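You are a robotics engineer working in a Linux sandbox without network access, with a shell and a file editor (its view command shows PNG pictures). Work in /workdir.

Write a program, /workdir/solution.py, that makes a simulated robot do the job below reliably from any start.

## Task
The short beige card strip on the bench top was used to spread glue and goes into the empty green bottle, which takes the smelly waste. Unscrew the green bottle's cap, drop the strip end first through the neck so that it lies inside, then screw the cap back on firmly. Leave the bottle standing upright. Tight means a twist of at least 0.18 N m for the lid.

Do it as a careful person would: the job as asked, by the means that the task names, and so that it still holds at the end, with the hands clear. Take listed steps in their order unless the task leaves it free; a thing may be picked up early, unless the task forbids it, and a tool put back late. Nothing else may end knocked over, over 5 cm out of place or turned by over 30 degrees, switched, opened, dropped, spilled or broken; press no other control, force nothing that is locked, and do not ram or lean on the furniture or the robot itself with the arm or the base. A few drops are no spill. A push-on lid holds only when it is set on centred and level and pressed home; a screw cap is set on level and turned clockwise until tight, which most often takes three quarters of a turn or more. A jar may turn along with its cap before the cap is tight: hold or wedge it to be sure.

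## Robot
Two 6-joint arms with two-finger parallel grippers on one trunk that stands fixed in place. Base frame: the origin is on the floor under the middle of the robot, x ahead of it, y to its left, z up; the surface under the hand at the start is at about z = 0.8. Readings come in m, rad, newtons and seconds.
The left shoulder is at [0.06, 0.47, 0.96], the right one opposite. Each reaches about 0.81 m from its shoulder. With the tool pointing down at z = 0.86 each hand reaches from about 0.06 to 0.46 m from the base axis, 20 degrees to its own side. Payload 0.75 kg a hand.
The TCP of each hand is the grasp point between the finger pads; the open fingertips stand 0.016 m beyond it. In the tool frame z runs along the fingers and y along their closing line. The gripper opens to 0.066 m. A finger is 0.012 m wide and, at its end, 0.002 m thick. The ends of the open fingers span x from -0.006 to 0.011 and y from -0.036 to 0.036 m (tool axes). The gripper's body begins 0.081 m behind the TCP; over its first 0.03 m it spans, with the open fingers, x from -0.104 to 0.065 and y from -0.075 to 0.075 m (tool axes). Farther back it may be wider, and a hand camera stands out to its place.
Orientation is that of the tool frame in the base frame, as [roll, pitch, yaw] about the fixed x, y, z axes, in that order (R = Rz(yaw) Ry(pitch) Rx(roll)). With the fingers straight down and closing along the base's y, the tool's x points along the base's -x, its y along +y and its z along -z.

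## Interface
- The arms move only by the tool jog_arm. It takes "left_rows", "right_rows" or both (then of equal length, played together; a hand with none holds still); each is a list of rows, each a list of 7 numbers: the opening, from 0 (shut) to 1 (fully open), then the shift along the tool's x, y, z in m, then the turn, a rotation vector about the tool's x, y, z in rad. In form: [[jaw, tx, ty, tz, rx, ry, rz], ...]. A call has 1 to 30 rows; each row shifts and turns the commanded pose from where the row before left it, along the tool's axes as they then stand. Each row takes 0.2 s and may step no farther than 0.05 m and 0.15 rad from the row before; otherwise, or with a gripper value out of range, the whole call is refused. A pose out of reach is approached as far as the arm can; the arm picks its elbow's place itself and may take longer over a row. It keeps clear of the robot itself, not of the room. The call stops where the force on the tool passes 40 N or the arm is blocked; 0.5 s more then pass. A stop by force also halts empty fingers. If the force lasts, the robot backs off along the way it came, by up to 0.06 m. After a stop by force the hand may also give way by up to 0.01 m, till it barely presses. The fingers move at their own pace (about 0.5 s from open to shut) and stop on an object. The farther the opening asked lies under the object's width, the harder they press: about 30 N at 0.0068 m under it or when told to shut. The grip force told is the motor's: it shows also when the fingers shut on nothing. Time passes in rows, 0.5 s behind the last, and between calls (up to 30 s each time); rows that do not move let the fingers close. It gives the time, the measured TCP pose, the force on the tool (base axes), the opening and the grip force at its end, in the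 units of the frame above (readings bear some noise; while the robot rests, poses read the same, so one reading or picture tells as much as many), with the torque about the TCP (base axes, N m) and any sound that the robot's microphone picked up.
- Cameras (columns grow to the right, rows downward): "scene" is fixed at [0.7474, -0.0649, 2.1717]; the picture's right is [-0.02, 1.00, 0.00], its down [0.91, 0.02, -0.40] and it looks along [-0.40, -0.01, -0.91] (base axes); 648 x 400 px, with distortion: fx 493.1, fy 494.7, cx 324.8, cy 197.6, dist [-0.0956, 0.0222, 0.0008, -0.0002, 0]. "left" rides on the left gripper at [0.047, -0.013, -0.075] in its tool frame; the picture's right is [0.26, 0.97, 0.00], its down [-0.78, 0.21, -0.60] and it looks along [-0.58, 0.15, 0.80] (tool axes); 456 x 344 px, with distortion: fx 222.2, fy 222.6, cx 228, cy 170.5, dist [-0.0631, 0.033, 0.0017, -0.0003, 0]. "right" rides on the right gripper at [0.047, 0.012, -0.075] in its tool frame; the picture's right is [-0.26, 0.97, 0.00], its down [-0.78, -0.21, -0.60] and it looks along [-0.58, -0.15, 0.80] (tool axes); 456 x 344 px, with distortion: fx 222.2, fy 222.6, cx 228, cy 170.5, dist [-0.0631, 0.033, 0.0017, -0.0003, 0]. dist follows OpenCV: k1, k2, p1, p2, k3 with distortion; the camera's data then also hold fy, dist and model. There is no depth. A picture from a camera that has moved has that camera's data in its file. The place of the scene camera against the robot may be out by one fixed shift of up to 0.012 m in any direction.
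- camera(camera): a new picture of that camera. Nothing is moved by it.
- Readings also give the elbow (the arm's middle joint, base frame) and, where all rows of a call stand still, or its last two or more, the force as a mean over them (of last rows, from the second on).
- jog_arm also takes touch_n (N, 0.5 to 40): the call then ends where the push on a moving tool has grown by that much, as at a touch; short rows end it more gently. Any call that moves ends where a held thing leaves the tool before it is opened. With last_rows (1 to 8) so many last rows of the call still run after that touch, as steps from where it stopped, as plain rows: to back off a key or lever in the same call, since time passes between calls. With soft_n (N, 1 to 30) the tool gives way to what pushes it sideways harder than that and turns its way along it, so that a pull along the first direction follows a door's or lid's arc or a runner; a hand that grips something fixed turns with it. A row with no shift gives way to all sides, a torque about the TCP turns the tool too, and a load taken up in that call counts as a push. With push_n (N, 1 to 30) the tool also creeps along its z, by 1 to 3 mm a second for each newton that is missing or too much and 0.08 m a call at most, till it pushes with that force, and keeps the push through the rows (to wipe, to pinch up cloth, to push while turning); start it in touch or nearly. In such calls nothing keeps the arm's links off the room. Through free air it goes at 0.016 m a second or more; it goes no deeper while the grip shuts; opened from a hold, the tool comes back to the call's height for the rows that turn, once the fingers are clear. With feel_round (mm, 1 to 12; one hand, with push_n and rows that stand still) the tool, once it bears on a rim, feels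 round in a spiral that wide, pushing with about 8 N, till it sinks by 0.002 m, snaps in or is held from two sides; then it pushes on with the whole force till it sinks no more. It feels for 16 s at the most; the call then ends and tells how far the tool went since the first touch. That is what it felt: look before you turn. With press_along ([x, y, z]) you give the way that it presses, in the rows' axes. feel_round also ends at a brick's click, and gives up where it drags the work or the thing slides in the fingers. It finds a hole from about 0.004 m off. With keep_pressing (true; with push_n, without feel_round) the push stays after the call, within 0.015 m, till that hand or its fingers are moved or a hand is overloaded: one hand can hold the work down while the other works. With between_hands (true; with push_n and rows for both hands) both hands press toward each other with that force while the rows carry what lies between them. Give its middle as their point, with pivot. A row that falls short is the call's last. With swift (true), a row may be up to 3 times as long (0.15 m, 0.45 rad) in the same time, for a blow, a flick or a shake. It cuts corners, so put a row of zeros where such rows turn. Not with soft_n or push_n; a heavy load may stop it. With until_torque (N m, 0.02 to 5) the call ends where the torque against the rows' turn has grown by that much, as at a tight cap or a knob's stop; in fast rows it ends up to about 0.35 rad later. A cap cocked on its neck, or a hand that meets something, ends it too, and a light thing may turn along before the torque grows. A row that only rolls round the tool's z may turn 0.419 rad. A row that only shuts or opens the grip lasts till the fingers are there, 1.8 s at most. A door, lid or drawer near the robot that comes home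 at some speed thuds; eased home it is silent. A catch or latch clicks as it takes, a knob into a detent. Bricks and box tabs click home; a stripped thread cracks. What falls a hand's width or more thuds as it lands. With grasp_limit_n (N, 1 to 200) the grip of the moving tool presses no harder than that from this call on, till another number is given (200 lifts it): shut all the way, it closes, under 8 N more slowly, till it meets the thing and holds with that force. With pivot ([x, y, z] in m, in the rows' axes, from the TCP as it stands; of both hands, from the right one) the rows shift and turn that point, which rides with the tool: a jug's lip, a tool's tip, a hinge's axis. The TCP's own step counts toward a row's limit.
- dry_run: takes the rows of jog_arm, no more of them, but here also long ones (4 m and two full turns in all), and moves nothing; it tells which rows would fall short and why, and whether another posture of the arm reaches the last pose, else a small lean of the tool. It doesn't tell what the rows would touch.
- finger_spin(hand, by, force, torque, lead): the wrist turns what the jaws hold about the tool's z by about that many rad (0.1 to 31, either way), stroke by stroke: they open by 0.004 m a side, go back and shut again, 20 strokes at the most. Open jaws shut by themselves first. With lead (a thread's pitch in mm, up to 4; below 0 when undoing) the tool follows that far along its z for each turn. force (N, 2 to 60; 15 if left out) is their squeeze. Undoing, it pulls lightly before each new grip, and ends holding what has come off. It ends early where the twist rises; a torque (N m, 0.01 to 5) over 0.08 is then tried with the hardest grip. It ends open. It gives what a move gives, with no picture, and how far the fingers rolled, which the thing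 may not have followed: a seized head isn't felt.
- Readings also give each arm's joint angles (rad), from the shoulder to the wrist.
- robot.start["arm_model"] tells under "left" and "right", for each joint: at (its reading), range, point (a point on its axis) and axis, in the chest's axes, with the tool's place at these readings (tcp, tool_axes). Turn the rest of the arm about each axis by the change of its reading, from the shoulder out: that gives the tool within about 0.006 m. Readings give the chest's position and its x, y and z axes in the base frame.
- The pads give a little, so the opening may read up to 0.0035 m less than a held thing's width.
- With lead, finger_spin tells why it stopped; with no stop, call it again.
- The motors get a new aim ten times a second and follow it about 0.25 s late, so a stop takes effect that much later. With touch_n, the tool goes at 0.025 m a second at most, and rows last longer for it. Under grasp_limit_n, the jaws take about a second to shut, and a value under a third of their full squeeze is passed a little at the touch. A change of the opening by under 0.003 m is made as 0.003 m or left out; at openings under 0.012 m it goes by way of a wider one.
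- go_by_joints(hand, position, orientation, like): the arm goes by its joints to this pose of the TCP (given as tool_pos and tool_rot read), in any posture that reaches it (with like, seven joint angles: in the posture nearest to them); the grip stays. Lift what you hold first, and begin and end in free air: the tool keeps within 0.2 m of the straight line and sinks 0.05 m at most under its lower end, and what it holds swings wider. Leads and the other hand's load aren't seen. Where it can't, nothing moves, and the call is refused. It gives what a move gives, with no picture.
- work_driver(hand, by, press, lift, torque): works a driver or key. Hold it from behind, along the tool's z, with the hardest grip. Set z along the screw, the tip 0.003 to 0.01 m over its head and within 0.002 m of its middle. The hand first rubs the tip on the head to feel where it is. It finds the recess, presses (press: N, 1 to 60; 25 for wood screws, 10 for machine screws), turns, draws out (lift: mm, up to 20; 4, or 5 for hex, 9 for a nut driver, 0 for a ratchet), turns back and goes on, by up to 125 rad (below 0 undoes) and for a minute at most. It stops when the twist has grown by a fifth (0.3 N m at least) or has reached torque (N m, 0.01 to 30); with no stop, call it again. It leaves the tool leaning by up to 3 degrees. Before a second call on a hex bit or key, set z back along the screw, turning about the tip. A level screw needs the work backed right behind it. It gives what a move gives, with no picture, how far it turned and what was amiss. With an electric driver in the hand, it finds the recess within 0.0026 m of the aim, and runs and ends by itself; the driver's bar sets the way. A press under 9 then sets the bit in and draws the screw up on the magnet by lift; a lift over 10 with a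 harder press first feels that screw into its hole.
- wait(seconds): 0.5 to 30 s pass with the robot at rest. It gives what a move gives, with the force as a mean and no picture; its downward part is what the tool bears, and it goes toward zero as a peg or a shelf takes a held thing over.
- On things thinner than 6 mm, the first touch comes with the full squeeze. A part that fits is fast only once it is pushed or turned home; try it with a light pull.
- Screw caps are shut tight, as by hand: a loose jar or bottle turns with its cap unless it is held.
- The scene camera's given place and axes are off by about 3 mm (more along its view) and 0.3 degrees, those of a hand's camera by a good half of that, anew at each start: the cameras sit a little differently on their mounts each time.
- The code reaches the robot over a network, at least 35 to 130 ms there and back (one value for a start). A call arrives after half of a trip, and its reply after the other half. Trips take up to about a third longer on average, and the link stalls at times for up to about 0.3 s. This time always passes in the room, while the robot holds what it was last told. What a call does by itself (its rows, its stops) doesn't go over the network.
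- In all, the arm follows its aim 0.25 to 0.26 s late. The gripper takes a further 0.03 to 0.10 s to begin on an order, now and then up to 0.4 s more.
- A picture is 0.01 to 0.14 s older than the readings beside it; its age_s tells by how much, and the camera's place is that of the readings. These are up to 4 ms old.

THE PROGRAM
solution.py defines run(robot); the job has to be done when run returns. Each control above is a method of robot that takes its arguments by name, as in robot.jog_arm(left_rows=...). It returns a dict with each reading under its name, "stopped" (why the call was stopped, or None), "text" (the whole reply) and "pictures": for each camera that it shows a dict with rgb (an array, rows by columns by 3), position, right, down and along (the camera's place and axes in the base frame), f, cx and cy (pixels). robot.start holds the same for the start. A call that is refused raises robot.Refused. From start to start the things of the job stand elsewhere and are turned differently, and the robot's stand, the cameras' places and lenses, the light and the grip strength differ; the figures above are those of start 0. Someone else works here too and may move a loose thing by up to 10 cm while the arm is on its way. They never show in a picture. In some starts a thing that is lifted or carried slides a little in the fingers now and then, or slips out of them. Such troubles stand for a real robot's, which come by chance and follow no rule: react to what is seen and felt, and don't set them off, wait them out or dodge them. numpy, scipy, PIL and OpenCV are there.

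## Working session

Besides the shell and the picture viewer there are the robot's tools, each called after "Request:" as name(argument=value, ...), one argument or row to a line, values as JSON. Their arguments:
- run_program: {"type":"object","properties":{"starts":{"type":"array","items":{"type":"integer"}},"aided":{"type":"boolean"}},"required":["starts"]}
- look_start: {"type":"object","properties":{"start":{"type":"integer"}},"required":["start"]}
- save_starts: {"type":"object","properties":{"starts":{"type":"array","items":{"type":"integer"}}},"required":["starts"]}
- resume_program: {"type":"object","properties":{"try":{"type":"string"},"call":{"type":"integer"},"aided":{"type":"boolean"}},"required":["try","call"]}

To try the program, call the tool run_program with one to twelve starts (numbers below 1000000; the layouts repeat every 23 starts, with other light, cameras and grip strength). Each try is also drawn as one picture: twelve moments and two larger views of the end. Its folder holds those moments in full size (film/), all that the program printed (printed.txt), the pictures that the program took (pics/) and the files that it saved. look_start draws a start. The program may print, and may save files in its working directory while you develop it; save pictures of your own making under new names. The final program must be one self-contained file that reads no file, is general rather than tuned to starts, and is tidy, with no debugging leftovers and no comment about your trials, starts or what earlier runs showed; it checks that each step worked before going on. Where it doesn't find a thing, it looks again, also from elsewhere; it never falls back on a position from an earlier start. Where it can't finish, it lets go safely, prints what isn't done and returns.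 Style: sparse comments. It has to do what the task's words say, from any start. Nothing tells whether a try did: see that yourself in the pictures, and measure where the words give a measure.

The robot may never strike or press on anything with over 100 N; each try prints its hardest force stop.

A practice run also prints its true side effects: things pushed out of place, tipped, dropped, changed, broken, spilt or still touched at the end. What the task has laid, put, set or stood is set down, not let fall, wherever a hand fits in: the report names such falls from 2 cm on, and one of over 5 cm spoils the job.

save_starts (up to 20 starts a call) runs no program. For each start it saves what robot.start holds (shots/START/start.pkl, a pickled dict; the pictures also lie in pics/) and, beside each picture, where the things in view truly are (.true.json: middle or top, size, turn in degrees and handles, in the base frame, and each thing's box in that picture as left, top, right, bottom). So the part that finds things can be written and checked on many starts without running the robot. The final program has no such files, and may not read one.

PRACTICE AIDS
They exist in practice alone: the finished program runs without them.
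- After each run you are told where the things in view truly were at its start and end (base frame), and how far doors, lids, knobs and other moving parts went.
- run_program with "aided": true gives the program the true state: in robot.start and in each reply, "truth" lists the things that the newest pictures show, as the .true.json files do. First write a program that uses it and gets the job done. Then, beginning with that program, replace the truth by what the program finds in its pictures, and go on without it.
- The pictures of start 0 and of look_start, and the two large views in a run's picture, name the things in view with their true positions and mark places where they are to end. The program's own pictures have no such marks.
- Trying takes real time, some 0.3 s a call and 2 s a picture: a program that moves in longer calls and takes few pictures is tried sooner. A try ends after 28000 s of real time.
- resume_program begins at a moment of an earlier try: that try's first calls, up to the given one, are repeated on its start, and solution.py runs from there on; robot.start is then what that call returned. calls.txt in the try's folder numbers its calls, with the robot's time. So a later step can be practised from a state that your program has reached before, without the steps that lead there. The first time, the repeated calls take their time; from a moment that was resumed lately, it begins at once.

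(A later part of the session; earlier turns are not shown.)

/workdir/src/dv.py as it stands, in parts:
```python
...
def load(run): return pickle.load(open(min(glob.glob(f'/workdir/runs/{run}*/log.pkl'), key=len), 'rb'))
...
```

View /tmp/m.png

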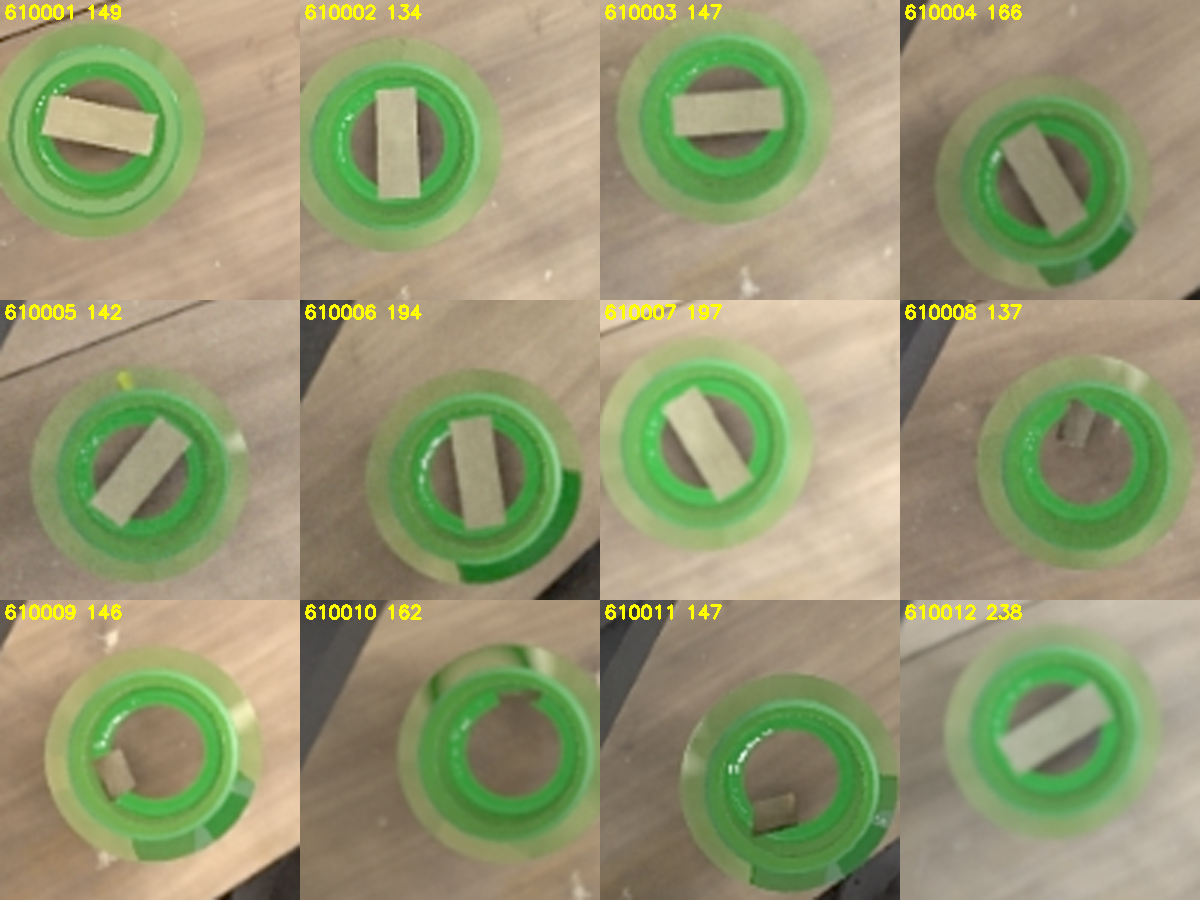

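Request:
run_program(
  starts=[720013,720014,720015,720016,720017,720018,720019,720020,720021,720022,720023,720024],
)

```text
start 720013: the program ran to its end; ended at 408 s after 208 calls; force stops 0; side effects: none; picture: runs/065_start720013/film.png
truly, at the start (base frame, m): thinner bottle middle [0.453, 0.206, 0.901], turned 93.0 degrees; card strip middle [0.459, 0.11, 0.801], turned 124.0 degrees; lid middle [0.453, 0.206, 0.998], turned 93.0 degrees; lasting margin middle [0.571, -0.298, 0.9], its own corners [[0.64, -0.27, 0.887], [0.522, -0.269, 0.914], [0.522, -0.322, 0.914], [0.64, -0.337, 0.887]], 44% lying open
truly, at the end (base frame, m): thinner bottle middle [0.48, 0.22, 0.901], turned 94.0 degrees; lid middle [0.48, 0.22, 0.999], turned 92.0 degrees; bench stove knob middle [0.55, 0.408, 0.858], turned to 0.0 degrees (shut 0.0, open 150.0); lasting margin middle [0.571, -0.298, 0.9], its own corners [[0.64, -0.27, 0.887], [0.522, -0.269, 0.914], [0.522, -0.322, 0.914], [0.64, -0.337, 0.887]], 44% lying open
truly, parts that move: bench stove knob turns from 0 (shut) to 150 (open) degrees: 0 at the start, 0 to 0 on the way, 0 at the end
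The cap bears 0.41 N m after 240 degrees.
Done: the strip is in the bottle and the cap is on tight.

start 720014: the program ran to its end; ended at 407 s after 204 calls; force stops 0; side effects: none; picture: runs/065_start720014/film.png
truly, at the start (base frame, m): thinner bottle middle [0.468, 0.12, 0.901], turned -60.0 degrees; card strip middle [0.37, 0.045, 0.801], turned 90.0 degrees; lid middle [0.468, 0.12, 0.998], turned -60.0 degrees; lasting margin middle [0.571, -0.348, 0.9], its own corners [[0.64, -0.32, 0.887], [0.522, -0.319, 0.914], [0.522, -0.372, 0.914], [0.64, -0.387, 0.887]], 44% lying open
truly, at the end (base frame, m): thinner bottle middle [0.472, 0.121, 0.901], turned -61.0 degrees; lasting margin middle [0.571, -0.348, 0.9], its own corners [[0.64, -0.32, 0.887], [0.522, -0.319, 0.914], [0.522, -0.372, 0.914], [0.64, -0.387, 0.887]], 44% lying open; bench stove knob middle [0.55, 0.358, 0.858], turned to 0.0 degrees (shut 0.0, open 150.0); lid middle [0.472, 0.121, 0.999], turned -57.0 degrees
truly, parts that move: bench stove knob turns from 0 (shut) to 150 (open) degrees: 0 at the start, 0 to 0 on the way, 0 at the end; pincer handle turns from 0 (shut) to 42 (open) degrees: 10 at the start, 10 to 10 on the way, 10 at the end
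Setback in drop_strip: the strip is not where it was
The cap bears 0.34 N m after 239 degrees.
Done: the strip is in the bottle and the cap is on tight.

start 720015: the program ran to its end; ended at 410 s after 213 calls; force stops 0; side effects: none; picture: runs/065_start720015/film.png
truly, at the start (base frame, m): thinner bottle middle [0.35, 0.147, 0.901], turned -172.0 degrees; card strip middle [0.423, 0.043, 0.801], turned 174.0 degrees; lid middle [0.35, 0.147, 0.998], turned -173.0 degrees; lasting margin middle [0.521, -0.348, 0.9], its own corners [[0.59, -0.32, 0.887], [0.472, -0.319, 0.914], [0.472, -0.372, 0.914], [0.59, -0.387, 0.887]], 44% lying open; bench stove knob middle [0.5, 0.358, 0.858], turned to 0.0 degrees (shut 0.0, open 150.0); lasting margin middle [0.521, -0.202, 0.901], its own corners [[0.59, -0.163, 0.887], [0.472, -0.178, 0.915], [0.472, -0.231, 0.916], [0.59, -0.23, 0.887]], 49% lying open; shoe on its last middle [0.59, -0.349, 0.853], turned 180.0 degrees; pincer handle middle [0.58, -0.485, 0.809], turned to 10.0 degrees (shut 0.0, open 42.0)
truly, at the end (base frame, m): thinner bottle middle [0.357, 0.147, 0.901], turned -170.0 degrees; lid middle [0.357, 0.147, 0.998], turned 177.0 degrees; lasting margin middle [0.521, -0.348, 0.9], its own corners [[0.59, -0.32, 0.887], [0.472, -0.319, 0.914], [0.472, -0.372, 0.914], [0.59, -0.387, 0.887]], 44% lying open; bench stove knob middle [0.5, 0.358, 0.858], turned to 0.0 degrees (shut 0.0, open 150.0); lasting margin middle [0.521, -0.202, 0.901], its own corners [[0.59, -0.163, 0.887], [0.472, -0.178, 0.915], [0.472, -0.231, 0.916], [0.59, -0.23, 0.887]], 49% lying open; shoe on its last middle [0.59, -0.349, 0.853], turned 180.0 degrees
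truly, parts that move: bench stove knob turns from 0 (shut) to 150 (open) degrees: 0 at the start, 0 to 0 on the way, 0 at the end; pincer handle turns from 0 (shut) to 42 (open) degrees: 10 at the start, 10 to 10 on the way, 10 at the end
The cap bears 0.33 N m after 240 degrees.
Done: the strip is in the bottle and the cap is on tight.

start 720016: the program ran to its end; ended at 443 s after 218 calls; force stops 0; side effects: none; picture: runs/065_start720016/film.png
truly, at the start (base frame, m): thinner bottle middle [0.467, 0.112, 0.901], turned -170.0 degrees; card strip middle [0.48, -0.053, 0.801], turned 123.0 degrees; lid middle [0.467, 0.112, 0.998], turned -170.0 degrees; lasting margin middle [0.571, -0.348, 0.9], its own corners [[0.64, -0.32, 0.887], [0.522, -0.319, 0.914], [0.522, -0.372, 0.914], [0.64, -0.387, 0.887]], 44% lying open
truly, at the end (base frame, m): thinner bottle middle [0.471, 0.108, 0.901], turned -170.0 degrees; lasting margin middle [0.571, -0.348, 0.9], its own corners [[0.64, -0.32, 0.887], [0.522, -0.319, 0.914], [0.522, -0.372, 0.914], [0.64, -0.387, 0.887]], 44% lying open; bench stove knob middle [0.55, 0.358, 0.858], turned to 0.0 degrees (shut 0.0, open 150.0); lid middle [0.471, 0.108, 0.999], turned -161.0 degrees
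truly, parts that move: bench stove knob turns from 0 (shut) to 150 (open) degrees: 0 at the start, 0 to 0 on the way, 0 at the end
Setback in drop_strip: the strip lay askew in the fingers and was drawn nearer
Setback in drop_strip: the strip is not where it was
The cap bears 0.40 N m after 243 degrees.
Done: the strip is in the bottle and the cap is on tight.

start 720017: the program ran to its end; ended at 528 s after 283 calls; force stops 0; side effects: none; picture: runs/065_start720017/film.png
truly, at the start (base frame, m): thinner bottle middle [0.389, 0.198, 0.901], turned -46.0 degrees; card strip middle [0.425, 0.103, 0.801], turned 63.0 degrees; lid middle [0.389, 0.198, 0.998], turned -46.0 degrees; lasting margin middle [0.571, -0.298, 0.9], its own corners [[0.64, -0.27, 0.887], [0.522, -0.269, 0.914], [0.522, -0.322, 0.914], [0.64, -0.337, 0.887]], 44% lying open; bench stove knob middle [0.55, 0.408, 0.858], turned to 0.0 degrees (shut 0.0, open 150.0)
truly, at the end (base frame, m): thinner bottle middle [0.39, 0.198, 0.901], turned -46.0 degrees; lid middle [0.39, 0.198, 0.999], turned -23.0 degrees; bench stove knob middle [0.55, 0.408, 0.858], turned to 0.0 degrees (shut 0.0, open 150.0); lasting margin middle [0.571, -0.298, 0.9], its own corners [[0.64, -0.27, 0.887], [0.522, -0.269, 0.914], [0.522, -0.322, 0.914], [0.64, -0.337, 0.887]], 44% lying open
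truly, parts that move: bench stove knob turns from 0 (shut) to 150 (open) degrees: 0 at the start, 0 to 0 on the way, 0 at the end
Setback in drop_strip: the strip is not where it was
Setback in drop_strip: the strip slipped out of the fingers
The cap bears 0.32 N m after 240 degrees.
Done: the strip is in the bottle and the cap is on tight.

start 720018: the program ran to its end; ended at 331 s after 156 calls; force stops 0; side effects: none; picture: runs/065_start720018/film.png
truly, at the start (base frame, m): thinner bottle middle [0.312, 0.097, 0.901], turned -169.0 degrees; card strip middle [0.301, 0.003, 0.801], turned -118.0 degrees; lid middle [0.312, 0.097, 0.998], turned -169.0 degrees; lasting margin middle [0.571, -0.348, 0.9], its own corners [[0.64, -0.32, 0.887], [0.522, -0.319, 0.914], [0.522, -0.372, 0.914], [0.64, -0.387, 0.887]], 44% lying open; bench stove knob middle [0.55, 0.358, 0.858], turned to 0.0 degrees (shut 0.0, open 150.0)
truly, at the end (base frame, m): thinner bottle middle [0.313, 0.1, 0.901], turned -169.0 degrees; lid middle [0.313, 0.1, 0.999], turned -164.0 degrees; lasting margin middle [0.571, -0.348, 0.9], its own corners [[0.64, -0.32, 0.887], [0.522, -0.319, 0.914], [0.522, -0.372, 0.914], [0.64, -0.387, 0.887]], 44% lying open; bench stove knob middle [0.55, 0.358, 0.858], turned to 0.0 degrees (shut 0.0, open 150.0); lasting margin middle [0.571, -0.202, 0.901], its own corners [[0.64, -0.163, 0.887], [0.522, -0.178, 0.915], [0.522, -0.231, 0.916], [0.64, -0.23, 0.887]], 49% lying open
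truly, parts that move: bench stove knob turns from 0 (shut) to 150 (open) degrees: 0 at the start, 0 to 0 on the way, 0 at the end; pincer handle turns from 0 (shut) to 42 (open) degrees: 10 at the start, 10 to 10 on the way, 10 at the end
The cap bears 0.41 N m after 240 degrees.
Done: the strip is in the bottle and the cap is on tight.

start 720019: the program ran to its end; ended at 358 s after 190 calls; force stops 0; side effects: none; picture: runs/065_start720019/film.png
truly, at the start (base frame, m): thinner bottle middle [0.25, 0.159, 0.901], turned 11.0 degrees; card strip middle [0.381, 0.07, 0.801], turned -86.0 degrees; lid middle [0.25, 0.159, 0.998], turned 11.0 degrees; lasting margin middle [0.521, -0.348, 0.9], its own corners [[0.59, -0.32, 0.887], [0.472, -0.319, 0.914], [0.472, -0.372, 0.914], [0.59, -0.387, 0.887]], 44% lying open; bench stove knob middle [0.5, 0.358, 0.858], turned to 0.0 degrees (shut 0.0, open 150.0); lasting margin middle [0.521, -0.202, 0.901], its own corners [[0.59, -0.163, 0.887], [0.472, -0.178, 0.915], [0.472, -0.231, 0.916], [0.59, -0.23, 0.887]], 49% lying open; shoe on its last middle [0.59, -0.349, 0.853], turned 180.0 degrees; pincer handle middle [0.58, -0.485, 0.809], turned to 10.0 degrees (shut 0.0, open 42.0)
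truly, at the end (base frame, m): thinner bottle middle [0.256, 0.162, 0.901], turned 10.0 degrees; lid middle [0.256, 0.162, 0.999], turned 25.0 degrees; lasting margin middle [0.521, -0.348, 0.9], its own corners [[0.59, -0.32, 0.887], [0.472, -0.319, 0.914], [0.472, -0.372, 0.914], [0.59, -0.387, 0.887]], 44% lying open; bench stove knob middle [0.5, 0.358, 0.858], turned to 0.0 degrees (shut 0.0, open 150.0); lasting margin middle [0.521, -0.202, 0.901], its own corners [[0.59, -0.163, 0.887], [0.472, -0.178, 0.915], [0.472, -0.231, 0.916], [0.59, -0.23, 0.887]], 49% lying open; shoe on its last middle [0.59, -0.349, 0.853], turned 180.0 degrees; pincer handle middle [0.58, -0.485, 0.809], turned to 10.0 degrees (shut 0.0, open 42.0); pincers middle [0.578, -0.506, 0.809], turned 9.0 degrees
truly, parts that move: bench stove knob turns from 0 (shut) to 150 (open) degrees: 0 at the start, 0 to 0 on the way, 0 at the end; pincer handle turns from 0 (shut) to 42 (open) degrees: 10 at the start, 10 to 10 on the way, 10 at the end
The cap bears 0.38 N m after 242 degrees.
Done: the strip is in the bottle and the cap is on tight.

start 720020: the program ran to its end; ended at 505 s after 274 calls; force stops 1, the hardest at 40 N; side effects: none; picture: runs/065_start720020/film.png
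truly, at the start (base frame, m): thinner bottle middle [0.388, 0.281, 0.901], turned -70.0 degrees; card strip middle [0.359, 0.108, 0.801], turned 101.0 degrees; lid middle [0.388, 0.281, 0.998], turned -70.0 degrees; lasting margin middle [0.571, -0.348, 0.9], its own corners [[0.64, -0.32, 0.887], [0.522, -0.319, 0.914], [0.522, -0.372, 0.914], [0.64, -0.387, 0.887]], 44% lying open
truly, at the end (base frame, m): thinner bottle middle [0.389, 0.282, 0.901], turned -70.0 degrees; lid middle [0.389, 0.282, 0.999], turned -74.0 degrees; lasting margin middle [0.571, -0.348, 0.9], its own corners [[0.64, -0.32, 0.887], [0.522, -0.319, 0.914], [0.522, -0.372, 0.914], [0.64, -0.387, 0.887]], 44% lying open; bench stove knob middle [0.55, 0.358, 0.858], turned to 0.0 degrees (shut 0.0, open 150.0); lasting margin middle [0.571, -0.202, 0.901], its own corners [[0.64, -0.163, 0.887], [0.522, -0.178, 0.915], [0.522, -0.231, 0.916], [0.64, -0.23, 0.887]], 49% lying open
truly, parts that move: bench stove knob turns from 0 (shut) to 150 (open) degrees: 0 at the start, 0 to 0 on the way, 0 at the end; pincer handle turns from 0 (shut) to 42 (open) degrees: 10 at the start, 10 to 10 on the way, 10 at the end
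Setback in drop_strip: stopped in row 3 (right hand): the force on the tool passed its limit at 40 N (the readings are from after the stop); the commanded pose is now the measured one
The cap bears 0.37 N m after 240 degrees.
Done: the strip is in the bottle and the cap is on tight.

start 720021: the program ran to its end; ended at 454 s after 224 calls; force stops 0; side effects: none; picture: runs/065_start720021/film.png
truly, at the start (base frame, m): thinner bottle middle [0.302, 0.038, 0.901], turned 172.0 degrees; card strip middle [0.447, -0.084, 0.801], turned -80.0 degrees; lasting margin middle [0.521, -0.348, 0.9], its own corners [[0.59, -0.32, 0.887], [0.472, -0.319, 0.914], [0.472, -0.372, 0.914], [0.59, -0.387, 0.887]], 44% lying open; bench stove knob middle [0.5, 0.358, 0.858], turned to 0.0 degrees (shut 0.0, open 150.0); lasting margin middle [0.521, -0.202, 0.901], its own corners [[0.59, -0.163, 0.887], [0.472, -0.178, 0.915], [0.472, -0.231, 0.916], [0.59, -0.23, 0.887]], 49% lying open; shoe on its last middle [0.59, -0.349, 0.853], turned 180.0 degrees; pincer handle middle [0.58, -0.485, 0.809], turned to 10.0 degrees (shut 0.0, open 42.0)
truly, at the end (base frame, m): thinner bottle middle [0.302, 0.041, 0.901], turned 170.0 degrees; lasting margin middle [0.521, -0.348, 0.9], its own corners [[0.59, -0.32, 0.887], [0.472, -0.319, 0.914], [0.472, -0.372, 0.914], [0.59, -0.387, 0.887]], 44% lying open; bench stove knob middle [0.5, 0.358, 0.858], turned to 0.0 degrees (shut 0.0, open 150.0); lasting margin middle [0.521, -0.202, 0.901], its own corners [[0.59, -0.163, 0.887], [0.472, -0.178, 0.915], [0.472, -0.231, 0.916], [0.59, -0.23, 0.887]], 49% lying open; shoe on its last middle [0.59, -0.349, 0.853], turned 180.0 degrees; lid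 middle [0.302, 0.041, 0.999], turned 177.0 degrees; pincer handle middle [0.58, -0.485, 0.809], turned to 10.0 degrees (shut 0.0, open 42.0); pincers middle [0.578, -0.506, 0.809], turned 9.0 degrees
truly, parts that move: bench stove knob turns from 0 (shut) to 150 (open) degrees: 0 at the start, 0 to 0 on the way, 0 at the end; pincer handle turns from 0 (shut) to 42 (open) degrees: 10 at the start, 10 to 10 on the way, 10 at the end
Setback in drop_strip: the strip lay askew in the fingers and was drawn nearer
The cap bears 0.37 N m after 243 degrees.
Done: the strip is in the bottle and the cap is on tight.

start 720022: the program ran to its end; ended at 427 s after 215 calls; force stops 0; side effects: none; picture: runs/065_start720022/film.png
truly, at the start (base frame, m): thinner bottle middle [0.363, 0.266, 0.901], turned 73.0 degrees; card strip middle [0.411, -0.094, 0.801], turned -109.0 degrees; lid middle [0.363, 0.266, 0.998], turned 73.0 degrees; lasting margin middle [0.571, -0.348, 0.9], its own corners [[0.64, -0.32, 0.887], [0.522, -0.319, 0.914], [0.522, -0.372, 0.914], [0.64, -0.387, 0.887]], 44% lying open; bench stove knob middle [0.55, 0.358, 0.858], turned to 0.0 degrees (shut 0.0, open 150.0)
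truly, at the end (base frame, m): thinner bottle middle [0.365, 0.268, 0.901], turned 72.0 degrees; lid middle [0.365, 0.268, 0.999], turned 80.0 degrees; lasting margin middle [0.571, -0.348, 0.9], its own corners [[0.64, -0.32, 0.887], [0.522, -0.319, 0.914], [0.522, -0.372, 0.914], [0.64, -0.387, 0.887]], 44% lying open; bench stove knob middle [0.55, 0.358, 0.858], turned to 0.0 degrees (shut 0.0, open 150.0); lasting margin middle [0.571, -0.202, 0.901], its own corners [[0.64, -0.163, 0.887], [0.522, -0.178, 0.915], [0.522, -0.231, 0.916], [0.64, -0.23, 0.887]], 49% lying open
truly, parts that move: bench stove knob turns from 0 (shut) to 150 (open) degrees: 0 at the start, 0 to 0 on the way, 0 at the end; pincer handle turns from 0 (shut) to 42 (open) degrees: 10 at the start, 10 to 10 on the way, 10 at the end
The cap bears 0.38 N m after 241 degrees.
Done: the strip is in the bottle and the cap is on tight.

start 720023: the program ran to its end; ended at 409 s after 208 calls; force stops 0; side effects: none; picture: runs/065_start720023/film.png
truly, at the start (base frame, m): thinner bottle middle [0.353, 0.153, 0.901], turned 138.0 degrees; card strip middle [0.47, 0.105, 0.801], turned 108.0 degrees; lid middle [0.353, 0.153, 0.998], turned 138.0 degrees; lasting margin middle [0.571, -0.348, 0.9], its own corners [[0.64, -0.32, 0.887], [0.522, -0.319, 0.914], [0.522, -0.372, 0.914], [0.64, -0.387, 0.887]], 44% lying open
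truly, at the end (base frame, m): thinner bottle middle [0.355, 0.157, 0.901], turned 136.0 degrees; lid middle [0.355, 0.157, 0.998], turned 142.0 degrees; lasting margin middle [0.571, -0.348, 0.9], its own corners [[0.64, -0.32, 0.887], [0.522, -0.319, 0.914], [0.522, -0.372, 0.914], [0.64, -0.387, 0.887]], 44% lying open; bench stove knob middle [0.55, 0.358, 0.858], turned to 0.0 degrees (shut 0.0, open 150.0); lasting margin middle [0.571, -0.202, 0.901], its own corners [[0.64, -0.163, 0.887], [0.522, -0.178, 0.915], [0.522, -0.231, 0.916], [0.64, -0.23, 0.887]], 49% lying open
truly, parts that move: bench stove knob turns from 0 (shut) to 150 (open) degrees: 0 at the start, 0 to 0 on the way, 0 at the end
Setback in drop_strip: stopped in row 7 (left hand): the held thing left the tool; the commanded pose is now the measured one
The cap bears 0.35 N m after 240 degrees.
Done: the strip is in the bottle and the cap is on tight.

start 720024: the program ran to its end; ended at 386 s after 198 calls; force stops 0; side effects: none; picture: runs/065_start720024/film.png
truly, at the start (base frame, m): thinner bottle middle [0.403, 0.086, 0.901], turned -37.0 degrees; card strip middle [0.401, 0.004, 0.801], turned 164.0 degrees; lid middle [0.403, 0.086, 0.998], turned -37.0 degrees; lasting margin middle [0.571, -0.348, 0.9], its own corners [[0.64, -0.32, 0.887], [0.522, -0.319, 0.914], [0.522, -0.372, 0.914], [0.64, -0.387, 0.887]], 44% lying open
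truly, at the end (base frame, m): thinner bottle middle [0.406, 0.085, 0.901], turned -37.0 degrees; lasting margin middle [0.571, -0.348, 0.9], its own corners [[0.64, -0.32, 0.887], [0.522, -0.319, 0.914], [0.522, -0.372, 0.914], [0.64, -0.387, 0.887]], 44% lying open; bench stove knob middle [0.55, 0.358, 0.858], turned to 0.0 degrees (shut 0.0, open 150.0); lid middle [0.406, 0.085, 0.998], turned -27.0 degrees; lasting margin middle [0.571, -0.202, 0.901], its own corners [[0.64, -0.163, 0.887], [0.522, -0.178, 0.915], [0.522, -0.231, 0.916], [0.64, -0.23, 0.887]], 49% lying open
truly, parts that move: bench stove knob turns from 0 (shut) to 150 (open) degrees: 0 at the start, 0 to 0 on the way, 0 at the end
The cap bears 0.38 N m after 240 degrees.
Done: the strip is in the bottle and the cap is on tight.
```

```bash
cd /workdir && python3 /tmp/t43.py 065; grep -n -i "stopped\|limit" runs/065_start720020/calls.txt | cut -c1-260 | head; head -c 1200 runs/065_start720020/calls.txt; echo; sed -n 953,959p solution.py; sed -n 1113,1170p solution.py
```

```text
1 2.8 s jog_arm
2 4.4 s jog_arm
3 4.5 s camera
4 5.0 s camera
5 7.2 s jog_arm
6 9.8 s jog_arm
7 9.8 s camera
8 13.2 s jog_arm
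9 13.3 s camera
10 16.6 s jog_arm
11 16.7 s camera
12 17.9 s jog_arm
13 19.5 s jog_arm
14 19.5 s camera
15 22.8 s jog_arm
16 24.0 s jog_arm
17 27.8 s jog_arm
18 27.8 s camera
19 31.0 s jog_arm
20 32.2 s jog_arm
21 33.4 s jog_arm
22 34.6 s jog_arm
23 36.0 s jog_arm
24 36.0 s camera
25 39.7 s jog_arm
26 41.0 s jog_arm
27 43.2 s jog_arm
28 47.4 s jog_arm
29 48.8 s jog_arm
30 53.0 s jog_arm
31 53.0 s camera
32 57.3 s jog_arm
33 57.4 s camera
34 63.3 s jog_arm
35 63.3 s camera
36 64.6 s jog_arm
37 65.8 s jog_arm
38 65.8 s camera
39 67.1 s jog_arm
40 67.1 s camera
41 68.4 s jog_arm
42 68.5 s camera
43 70.4 s jog_arm
44 71.9 s jog_arm
45 73.5 s jog_arm
46 77.8 s jog_arm
47 77.8 s camera
48 85.5 s jog_arm
49 85.5 s camera
50 88.3 s jog_arm
51 89.5 s jog_arm
52 89.5 s camera
53 90.9 s jog_arm
54 92.4 s jog_arm
55 93.6 s jog_arm
56 98.3 s jog_arm
57 100.7 s jog_arm
58 102.9 s jog_arm
59 108.6 s jog_arm
60 110.6 s jog_arm
61 112.1 s jog_arm
62 113.3 s jog_arm
63 114.5 s jog_arm
64 115.6 s jog_arm
65 117.0 s jog_arm
66 118.7 s jog_arm
67 121.1 s jog_arm
68 123.7 s jog_a
    def refresh(self):
        if self.upset:
            self.find_bottle()
            if not self.capped and self.cap is None:
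                self.find_cap()
            self.upset = False

    def bring(self, goal):
        """Carries the bottle to a place and sets it down."""
        if apart(self.foot, goal) < 0.012:
            return
        ends = np.array([self.foot, goal])
        far_left = apart(ends, self.right.shoulder).max() > 0.76 and apart(ends, self.left.shoulder).max() < 0.495
        if self.can_hold(self.foot) and self.can_hold(goal) and not far_left:
            hand = self.right
            self.rest(self.left)
            self.hold_bottle()
        else:
            hand = self.left
            self.rest(self.right)
            self.grip_cap(0)
        hand.take(held_bottle(hand, self.foot, self.capped))
        hand.see_load(0.5)
        standing, (p, R) = hand.seat, hand.pose()
        swivel = turn((self.right.heading(goal) - self.right.heading(self.foot)) * UP)
        hand.way_out = swivel @ hand.way_out
        try:
            hand.move(p + LIFT * UP, R, step=0.004)
            hand.settle(p + LIFT * UP, R, within=0.002, tries=2)
            hand.move(goal + swivel @ (p - self.foot) + LIFT * UP, swivel @ R, step=0.01)
        finally:
            self.stand(hand, (R @ standing[1])[:, 2], (p + R @ standing[0])[2])
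        if norm(hand.seat[0] - standing[0]) > 0.008:
            raise Setback('the bottle slid in the fingers')
        if hand is self.left:
            self.rest(hand)

    def stand(self, hand, upright, floor):
        """Sets the held bottle down, righted about its foot as far as the arm reaches, and opens the fingers."""
        def righting():
            return np.cross(hand.pose()[1] @ hand.seat[1][:, 2], upright)

        try:
            hand.see_load(0.5)
            for _ in range(4):
                (now, before), (foot, _) = hand.pose(), hand.seat
                R = turn(righting()) @ before
                for pivot in np.linspace(foot, -hand.TOOL * UP, 4):
                    p = (now + (before - R) @ pivot) * LEVEL + (floor - R[2] @ foot) * UP
                    if hand.solve(p, R) is not None:
                        break
                if apart(p + R @ foot, now + before @ foot) > 0.003:
                    hand.settle(p + 0.008 * UP, R, within=0.002, tries=2)
                hand.touch_down(p, R)
                self.foot = on_bench(p + R @ foot)
                seen = hand.see_load(0.5)
                if not seen or norm(righting()) < 0.07:
                    break
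        finally:
            hand.load = None
            hand.grip(hand.WIDEST)

    # The cap

    def take_cap_off(self):
```

View /tmp/m.png

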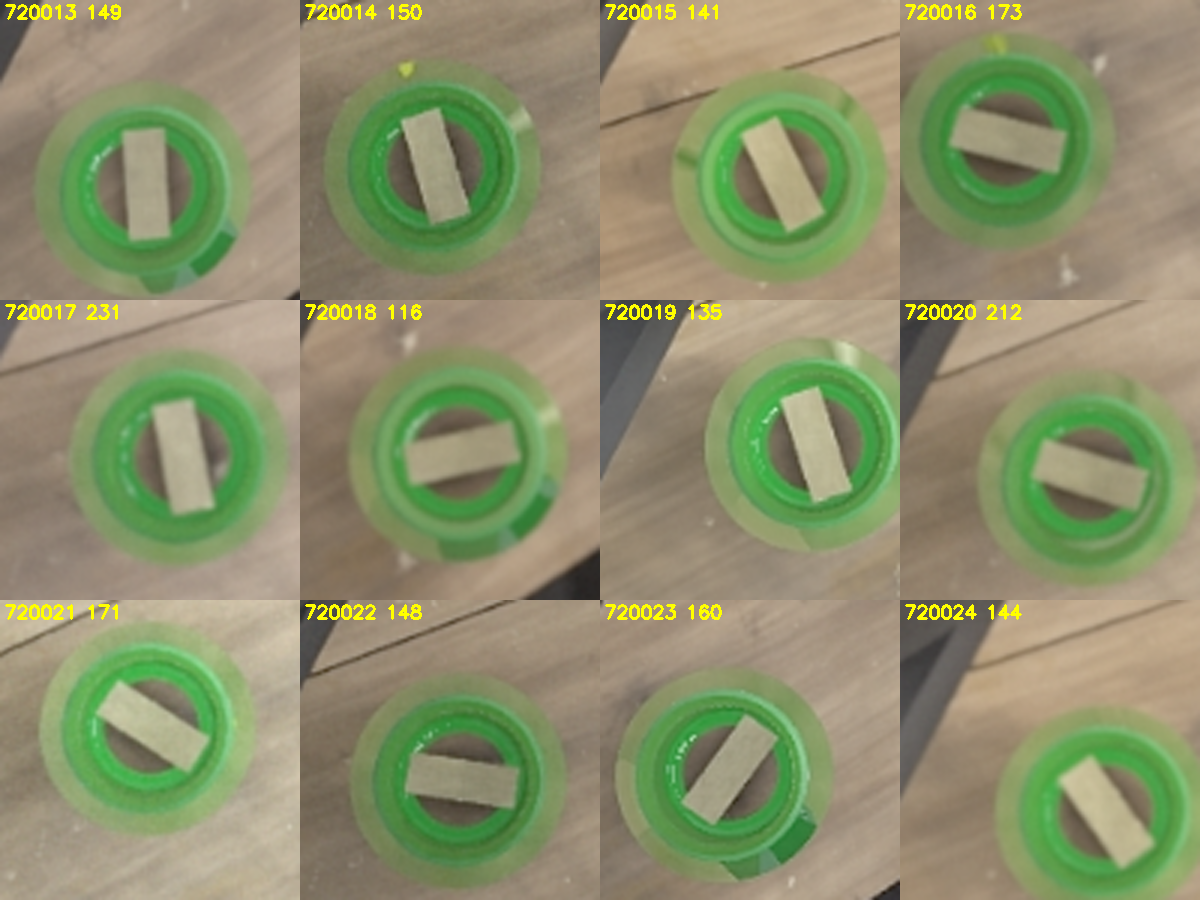

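View /workdir/runs/065_start720020/film.png

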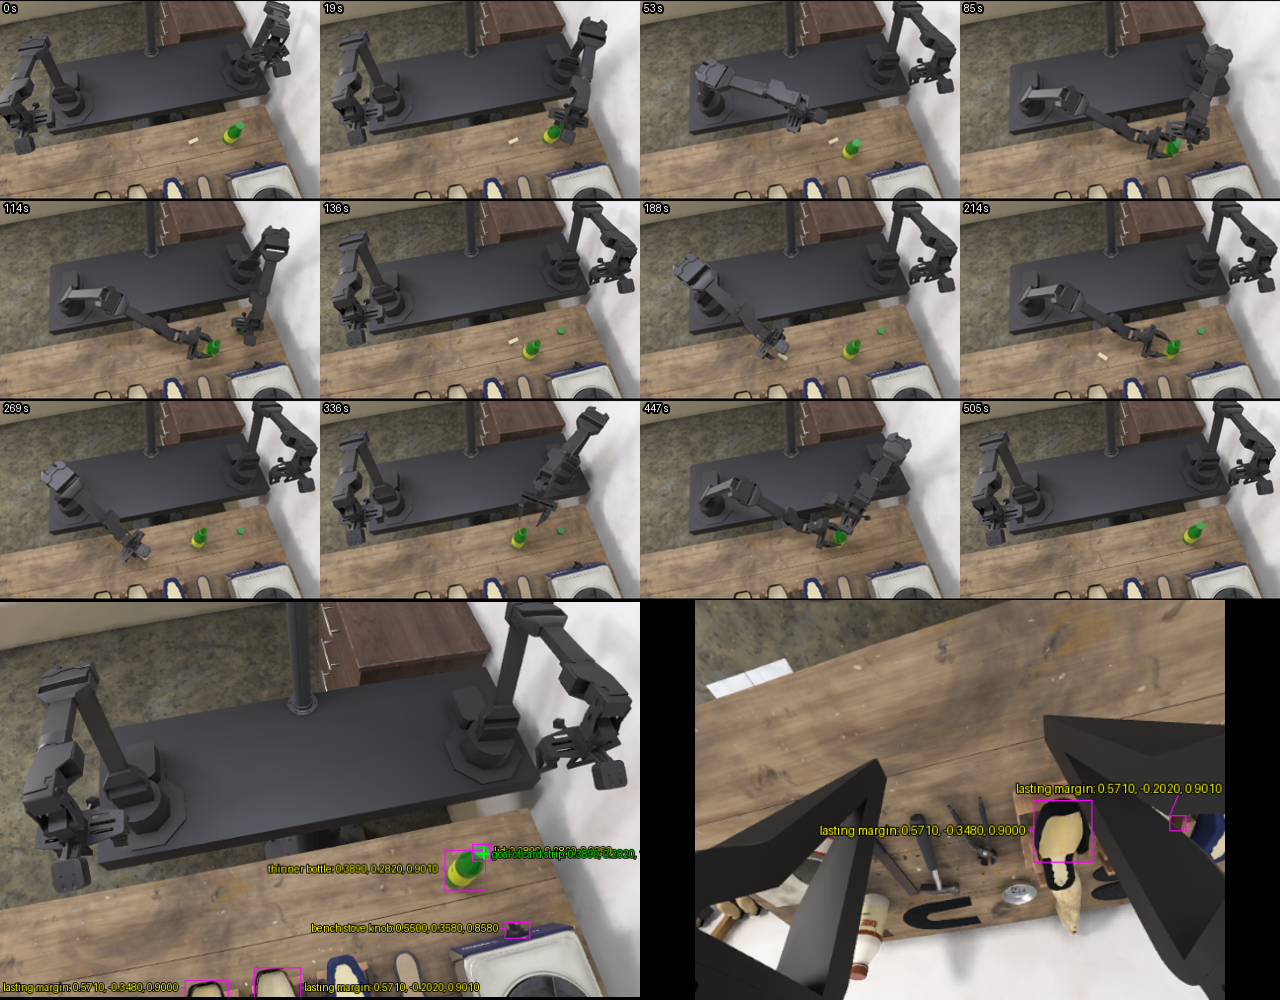

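```bash
cd /workdir && awk '$2>130 && $2<215' runs/065_start720020/calls.txt | tr '\n' ';'; echo; python3 - <<EOF
import glob,json,numpy as np,cv2
ims=[]
for f in sorted(glob.glob('/workdir/runs/065_start720020/pics/*.json')):
    n=int(f.split('/')[-1][:3])
    if 72<=n<=125:
        j=json.load(open(f)); print(f.split('/')[-1],np.round(j['position'],3),np.round(j['along'],2))
        im=cv2.resize(cv2.imread(f[:-4]+'png'),(380,287)); cv2.putText(im,f.split('/')[-1][:-5],(4,18),0,0.6,(0,255,255),2); ims.append(im)
while len(ims)%4: ims.append(ims[0]*0)
cv2.imwrite('/tmp/m2.png',np.vstack([np.hstack(ims[i:i+4]) for i in range(0,len(ims),4)]))
EOF
sed -n 661,762p solution.py
```

```text
71 132.8 s jog_arm;72 136.0 s jog_arm;73 136.0 s camera;74 138.4 s jog_arm;75 142.8 s jog_arm;76 142.9 s camera;77 148.3 s jog_arm;78 148.3 s camera;79 150.7 s jog_arm;80 150.7 s camera;81 151.9 s jog_arm;82 153.1 s jog_arm;83 154.6 s jog_arm;84 155.8 s jog_arm;85 156.9 s jog_arm;86 158.1 s jog_arm;87 159.7 s jog_arm;88 164.0 s jog_arm;89 166.0 s jog_arm;90 168.3 s jog_arm;91 169.6 s jog_arm;92 174.5 s jog_arm;93 176.5 s jog_arm;94 178.0 s jog_arm;95 179.2 s jog_arm;96 180.4 s jog_arm;97 181.5 s jog_arm;98 183.1 s jog_arm;99 185.7 s jog_arm;100 188.0 s jog_arm;101 191.4 s jog_arm;102 191.5 s camera;103 192.2 s camera;104 194.3 s jog_arm;105 198.5 s jog_arm;106 198.5 s camera;107 202.8 s jog_arm;108 202.8 s camera;109 208.3 s jog_arm;110 208.3 s camera;111 209.6 s jog_arm;112 210.8 s jog_arm;113 210.9 s camera;114 212.2 s jog_arm;115 212.2 s camera;116 213.5 s jog_arm;117 213.6 s camera;
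091_scene.json [ 0.619 -0.115  1.882] [-0.44  0.09 -0.89]
094_right.json [ 0.244 -0.081  1.117] [ 0.45  0.52 -0.72]
097_right.json [0.348 0.009 0.937] [ 0.13  0.85 -0.51]
099_right.json [0.346 0.02  0.906] [ 0.12  0.85 -0.51]
125_scene.json [ 0.619 -0.115  1.882] [-0.44  0.09 -0.89]
    def play(self, steps, **options):
        rows = [[self.opening, *map(float, step)] for step in steps]
        for first in range(0, len(rows), 30):
            reply = self.robot.call('jog_arm', **{f'{self.side}_rows': rows[first:first + 30]}, **options)
            if reply['stopped']:
                self.slack = -self.SAG
                return reply['stopped']
            if OUT_OF_REACH in reply['text']:
                return OUT_OF_REACH
        return None

    @staticmethod
    def backlash(q):
        """How far each joint's aim has to lead it before it moves; the shoulder's grows with its load."""
        reach = np.sin(q[1] + 0.2) + np.sin(q[1] + q[2])
        return np.array([0.0025, 0.006 + 0.009 * reach, 0.006, 0.003, 0.003, 0.002])

    def follow(self, path, gently=False, **options):
        """Goes through joint readings, leading each joint by its play. Gives the reason of a stop."""
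        begin = q = self.joints()
        slack, steps, pace = self.slack.copy(), [], 0.2 if gently else 1.0
        aims = [q + self.backlash(q) * (self.SAG + slack)]
        for goal in path:
            moving = np.abs(goal - q) * len(path) > 0.0015
            slack[moving] = np.sign(goal - q)[moving]
            aims += [v + self.backlash(v) * (self.SAG + slack) for v in ((q, goal) if gently else (goal,))]
            q = goal
        poses = [self.chain(aim)[:2] for aim in aims]
        for (p, R), (next_p, next_R) in zip(poses, poses[1:]):
            shift, twist = R.T @ (next_p - p), rotvec(R.T @ next_R)
            n = int(max(norm(shift) / 0.049, norm(twist) / 0.148) / pace) + 1
            steps += [np.r_[turn(twist * k / n).T @ shift, twist] / n for k in range(n)]
        stopped = self.play(steps + [np.zeros(6)] * 2, **options)
        if not stopped:
            end = self.joints()
            stuck = np.clip((q - end) / self.backlash(q) + slack, -1, 1)
            self.slack = np.where(np.abs(end - begin) > 0.003, slack, stuck)
        return stopped

    def line(self, p, R=None, step=0.035, **options):
        start, start_axes = self.pose()
        twist = np.zeros(3) if R is None else rotvec(start_axes.T @ R)
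        n = int(max(norm(p - start) / step, norm(twist) / 0.11)) + 1
        path = [self.joints()]
        for k in np.arange(1, n + 1) / n:
            q = self.solve(start + (p - start) * k, start_axes @ turn(twist * k), path[-1], margin=0)
            if q is None or np.abs(q - path[-1]).max() > 0.9:
                raise Setback(f'the {self.side} hand cannot go straight to {p.round(3)}')
            path.append(q)
        return self.follow(path[1:], **options)

    def move(self, p, R=None, step=0.035, gently=False):
        stopped = self.line(p, R, step, gently=gently)
        if stopped:
            raise Setback(stopped)

    def settle(self, p, R, within=0.001, tries=5):
        for _ in range(tries):
            self.move(p, R)
            now, axes = self.pose()
            if self.read('wrist_force')[2] > BEARING_N and now[2] > p[2] + 0.001:
                self.nudge(0.005 * UP)
                break
            if apart(now, p) < within and abs(now[2] - p[2]) < within + 0.002 and norm(rotvec(axes.T @ R)) < 0.02:
                break

    def swing(self, goal):
        """Goes straight in the joints. Rows may fall short where the wrist passes through its stretched posture."""
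        start = self.joints()
        n = int(np.max(np.abs(goal - start) / [0.06, 0.06, 0.08, 0.12, 0.12, 0.14])) + 1
        stopped = self.follow(np.linspace(start, goal, n + 1)[1:])
        if stopped == OUT_OF_REACH:
            p, R, _ = self.chain(goal)
            stopped = self.robot.call('go_by_joints', hand=self.side, position=p.tolist(),
                                      orientation=Rotation.from_matrix(R).as_euler('xyz').tolist(),
                                      like=np.insert(goal * self.signs, 2, 0).tolist())['stopped']
        if stopped:
            raise Setback(stopped)

    def nudge(self, shift):
        """Shifts the commanded pose, whatever the hand bears on. Gives how far the hand went."""
        before, R = self.pose()
        n = int(norm(shift) / 0.003) + 1
        self.play([np.r_[R.T @ shift / n, 0, 0, 0]] * n + [np.zeros(6)] * 2)
        return self.pose()[0] - before

    def touch_down(self, p, R):
        """Lowers the hand toward p till it sinks no more, then eases off."""
        aim = p + 0.003 * UP
        self.move(aim, R, step=0.004)
        for _ in range(8):
            if self.read('wrist_force')[2] > BEARING_N:
                break
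            aim = aim - 0.0025 * UP
            if self.nudge(-0.0025 * UP)[2] > -0.0007 and self.pose()[0][2] - aim[2] > 0.006:
                break
        self.nudge(np.clip(self.pose()[0][2] - aim[2], 0.003, 0.012) * UP)

    def roll(self, angle, rise=0.0, pace=0.3, **options):
        n = int(abs(angle) / pace) + 1
        return self.play([[0, 0, -rise / n, 0, 0, angle / n]] * n + [np.zeros(6)] * 2, **options)
```

View /tmp/m2.png

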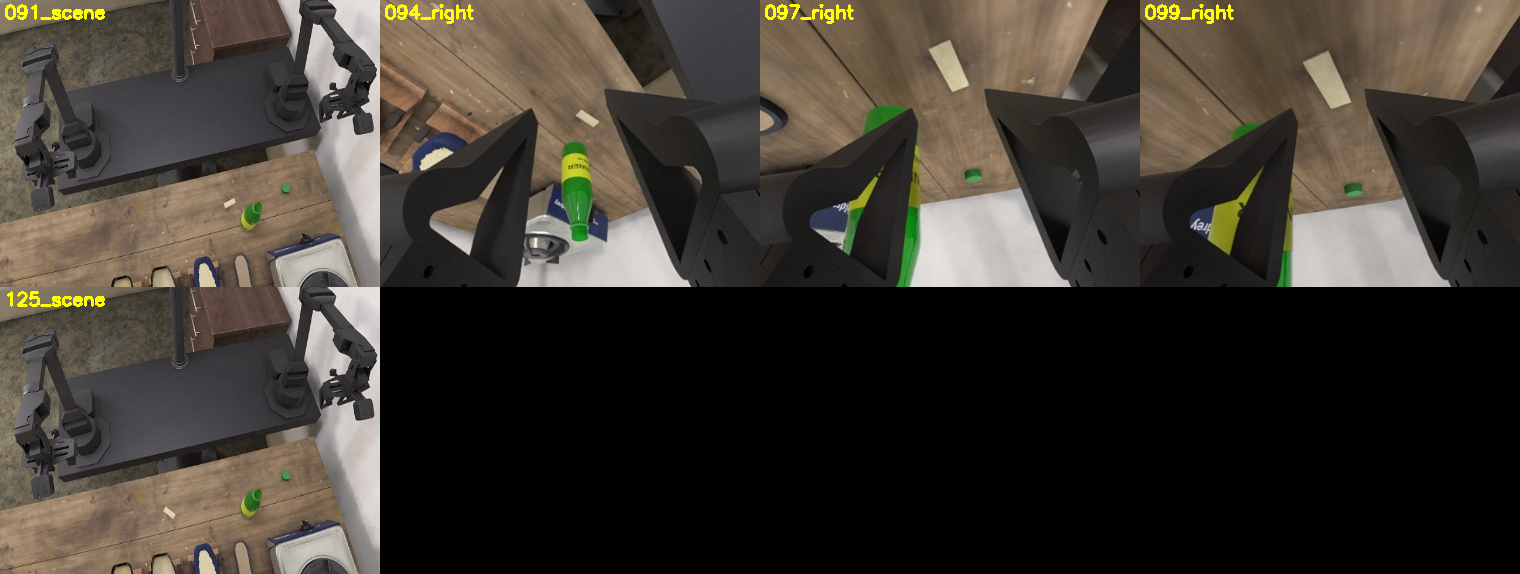

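```bash
cd /workdir && cat > solution.py <<'EOF'
def run(robot):
    print(robot.start['text'][:1500])
    robot.camera(camera='scene'); robot.camera(camera='right')
EOF
cat src/z_dev.py | head -70; sed -n 831,910p /tmp/solution_063.py
```

```text
import pickle, io, contextlib, traceback
REPLAY = None
LOG = None
def note(*a): print(*a)
class Log:
    def __init__(s, robot):
        global REPLAY
        s.r = robot; s.old = []; s.start = robot.start
        if not REPLAY and robot.start['time'] > 1:
            import json; REPLAY = json.load(open('/workdir/idx.json')).get('%.2f' % robot.start['time'])
        if REPLAY:
            s.old = pickle.load(open('/workdir/runs/%s/log.pkl' % REPLAY[0], 'rb'))[:REPLAY[1] + 1]; s.start = s.old.pop(0)[2]
        s.items = [('start', {}, s.start)]; s.Refused = robot.Refused
    def __getattr__(s, name):
        f = getattr(s.r, name)
        def g(**k):
            if s.old:
                n, _, out = s.old.pop(0); assert n == name, (n, name)
                if not s.old: print('--- live ---')
            else: out = f(**k)
            s.items.append((name, k, out))
            if name == 'camera': print('  #%d pic %s' % (len(s.items) - 1, k['camera']), show())
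            for l in out['text'].split('\n'):
                if 'sound' in l or 'hear' in l or 'microphone' in l: print('SOUND', l)
            return out
        return g
def truth(name):
    for it in LOG.items[::-1]:
        for t in it[2].get('truth', []):
            if t['name'] == name: return t
def show():
    ts = [t for t in LOG.items[-1][2].get('truth', []) if t['name'] in ('thinner bottle', 'lid', 'card strip')]
    return ' '.join('%s %s %d %d' % (t['name'][-3:], t['centre'], t['yaw'], t['tilt']) for t in ts)
def keep(tag, **k):
    KEPT.append((tag, len(LOG.items) - 1, k))
KEPT = []
_run = run
def run(robot):
    global LOG
    np.set_printoptions(suppress=True, linewidth=200)
    LOG = Log(robot)
    with open('out.txt', 'w') as f, contextlib.redirect_stdout(f):
        try: _run(LOG)
        except Exception: print(traceback.format_exc())
    pickle.dump(LOG.items, open('log.pkl', 'wb')); pickle.dump(KEPT, open('kept.pkl', 'wb'))
    print(*[l[:200] for l in open('out.txt') if l.startswith(('Not done', 'Done', 'Traceback', 'SETBACK', 'Setback', 'SOUND', 'TURNED'))][:14])
    def from_clutter(self, points):
        x, y, z = points.T
        return min(np.maximum(self.bench.back - 0.01 - x, z - BENCH - CLUTTER_H).min(), LEFTMOST - y.max())

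    def clearance(self, hand, q):
        points = hand.hull(q)
        room = points[:, 2].min() - BENCH
        if self.foot is not None:
            room = min(room, from_bottle(points, self.foot), self.from_clutter(points))
        return room

    def travel(self, hand, p, R, like=(0, 0, 0, 0, 1.0, 0)):
        """Takes a hand to a pose by its joints, drawn in on the way where that keeps it clearer."""
        start, goal = hand.joints(), hand.solve(p, R, like, margin=0.01)
        if goal is None:
            raise Setback(f'the {hand.side} hand cannot reach {p.round(3)}')
        first, last = (np.r_[q[0], -0.3, 1.5, q[3:]] for q in (start, goal))
        routes = [[goal], [(start + last) / 2, goal], [(first + goal) / 2, goal], [first, last, goal]]

        def room(route):
            path = np.concatenate([np.linspace(a, b, 9)[1:] for a, b in zip([start] + route, route)])
            return min(0.03, *(self.clearance(hand, q) for q in path))

        for q in max(routes, key=room):
            hand.swing(q)

    def leave(self, hand):
        """Takes a hand out of its work, opened unless it carries something."""
        way, hand.way_out = hand.way_out, None
        if way is not None:
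            if not hand.holds():
                hand.grip(hand.WIDEST)
            goal = hand.pose()[0] + way
            try:
                for step in (0.012, 0.004, 0.002):
                    if not hand.line(goal, step=step):
                        break
            except Setback:
                hand.nudge(way)
        if hand.load and not hand.holds():
            hand.load = None
            hand.grip(hand.WIDEST)

    def put_down(self, hand):
        """Lays the held thing on a free spot that the hand reaches."""
        middle, side = self.bench.middle, np.sign(hand.shoulder[1])
        others = [p for p in (self.foot, self.cap, self.strip and self.strip[0]) if p is not None]
        places = grid([middle - 0.02, middle + 0.02], side * np.arange(0.06, 0.41, 0.02)).reshape(-1, 3)
        options = []
        for place, swivel in product(places, (0, -0.6, 0.6, -1.2, 1.2)):
            R = tool_axes(hand.heading(place) + swivel, np.clip(hand.load_tilt(), 0, 0.9))
            p = place - R @ hand.tip()
            points = hand.sweep((p - 0.01 * UP, p + 0.09 * UP), R)
            if points is not None:
                room = min(0.2, 4 * from_bottle(points, self.foot), 8 * self.from_clutter(points),
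                           *apart(np.array(others), place))
                detour = 0.05 * norm(place[:2] - [middle - 0.02, 0.34 * side]) + 0.02 * abs(swivel)
                options.append((room - detour, place, p, R))
        if not options:
            raise Setback(f'there is no place for the {hand.load.name}')
        _, place, p, R = max(options, key=lambda option: option[0])
        self.travel(hand, p + 0.08 * UP, R)
        hand.way_out = 0.08 * UP
        hand.move(p + 0.012 * UP, R, step=0.015)
        hand.touch_down(p, R)
        hand.check_load()
        if hand.load.name == 'cap':
            self.cap = place
        hand.load = None
        self.leave(hand)

    def rest(self, hand):
        self.leave(hand)
        if hand.load:
            self.put_down(hand)
        place = np.array([0.27, 0.45 * np.sign(hand.shoulder[1]), 1.13])
        if norm(hand.pose()[0] - place) > 0.03:
            self.travel(hand, place, tool_axes(0))

    def clear_hands(self):
```

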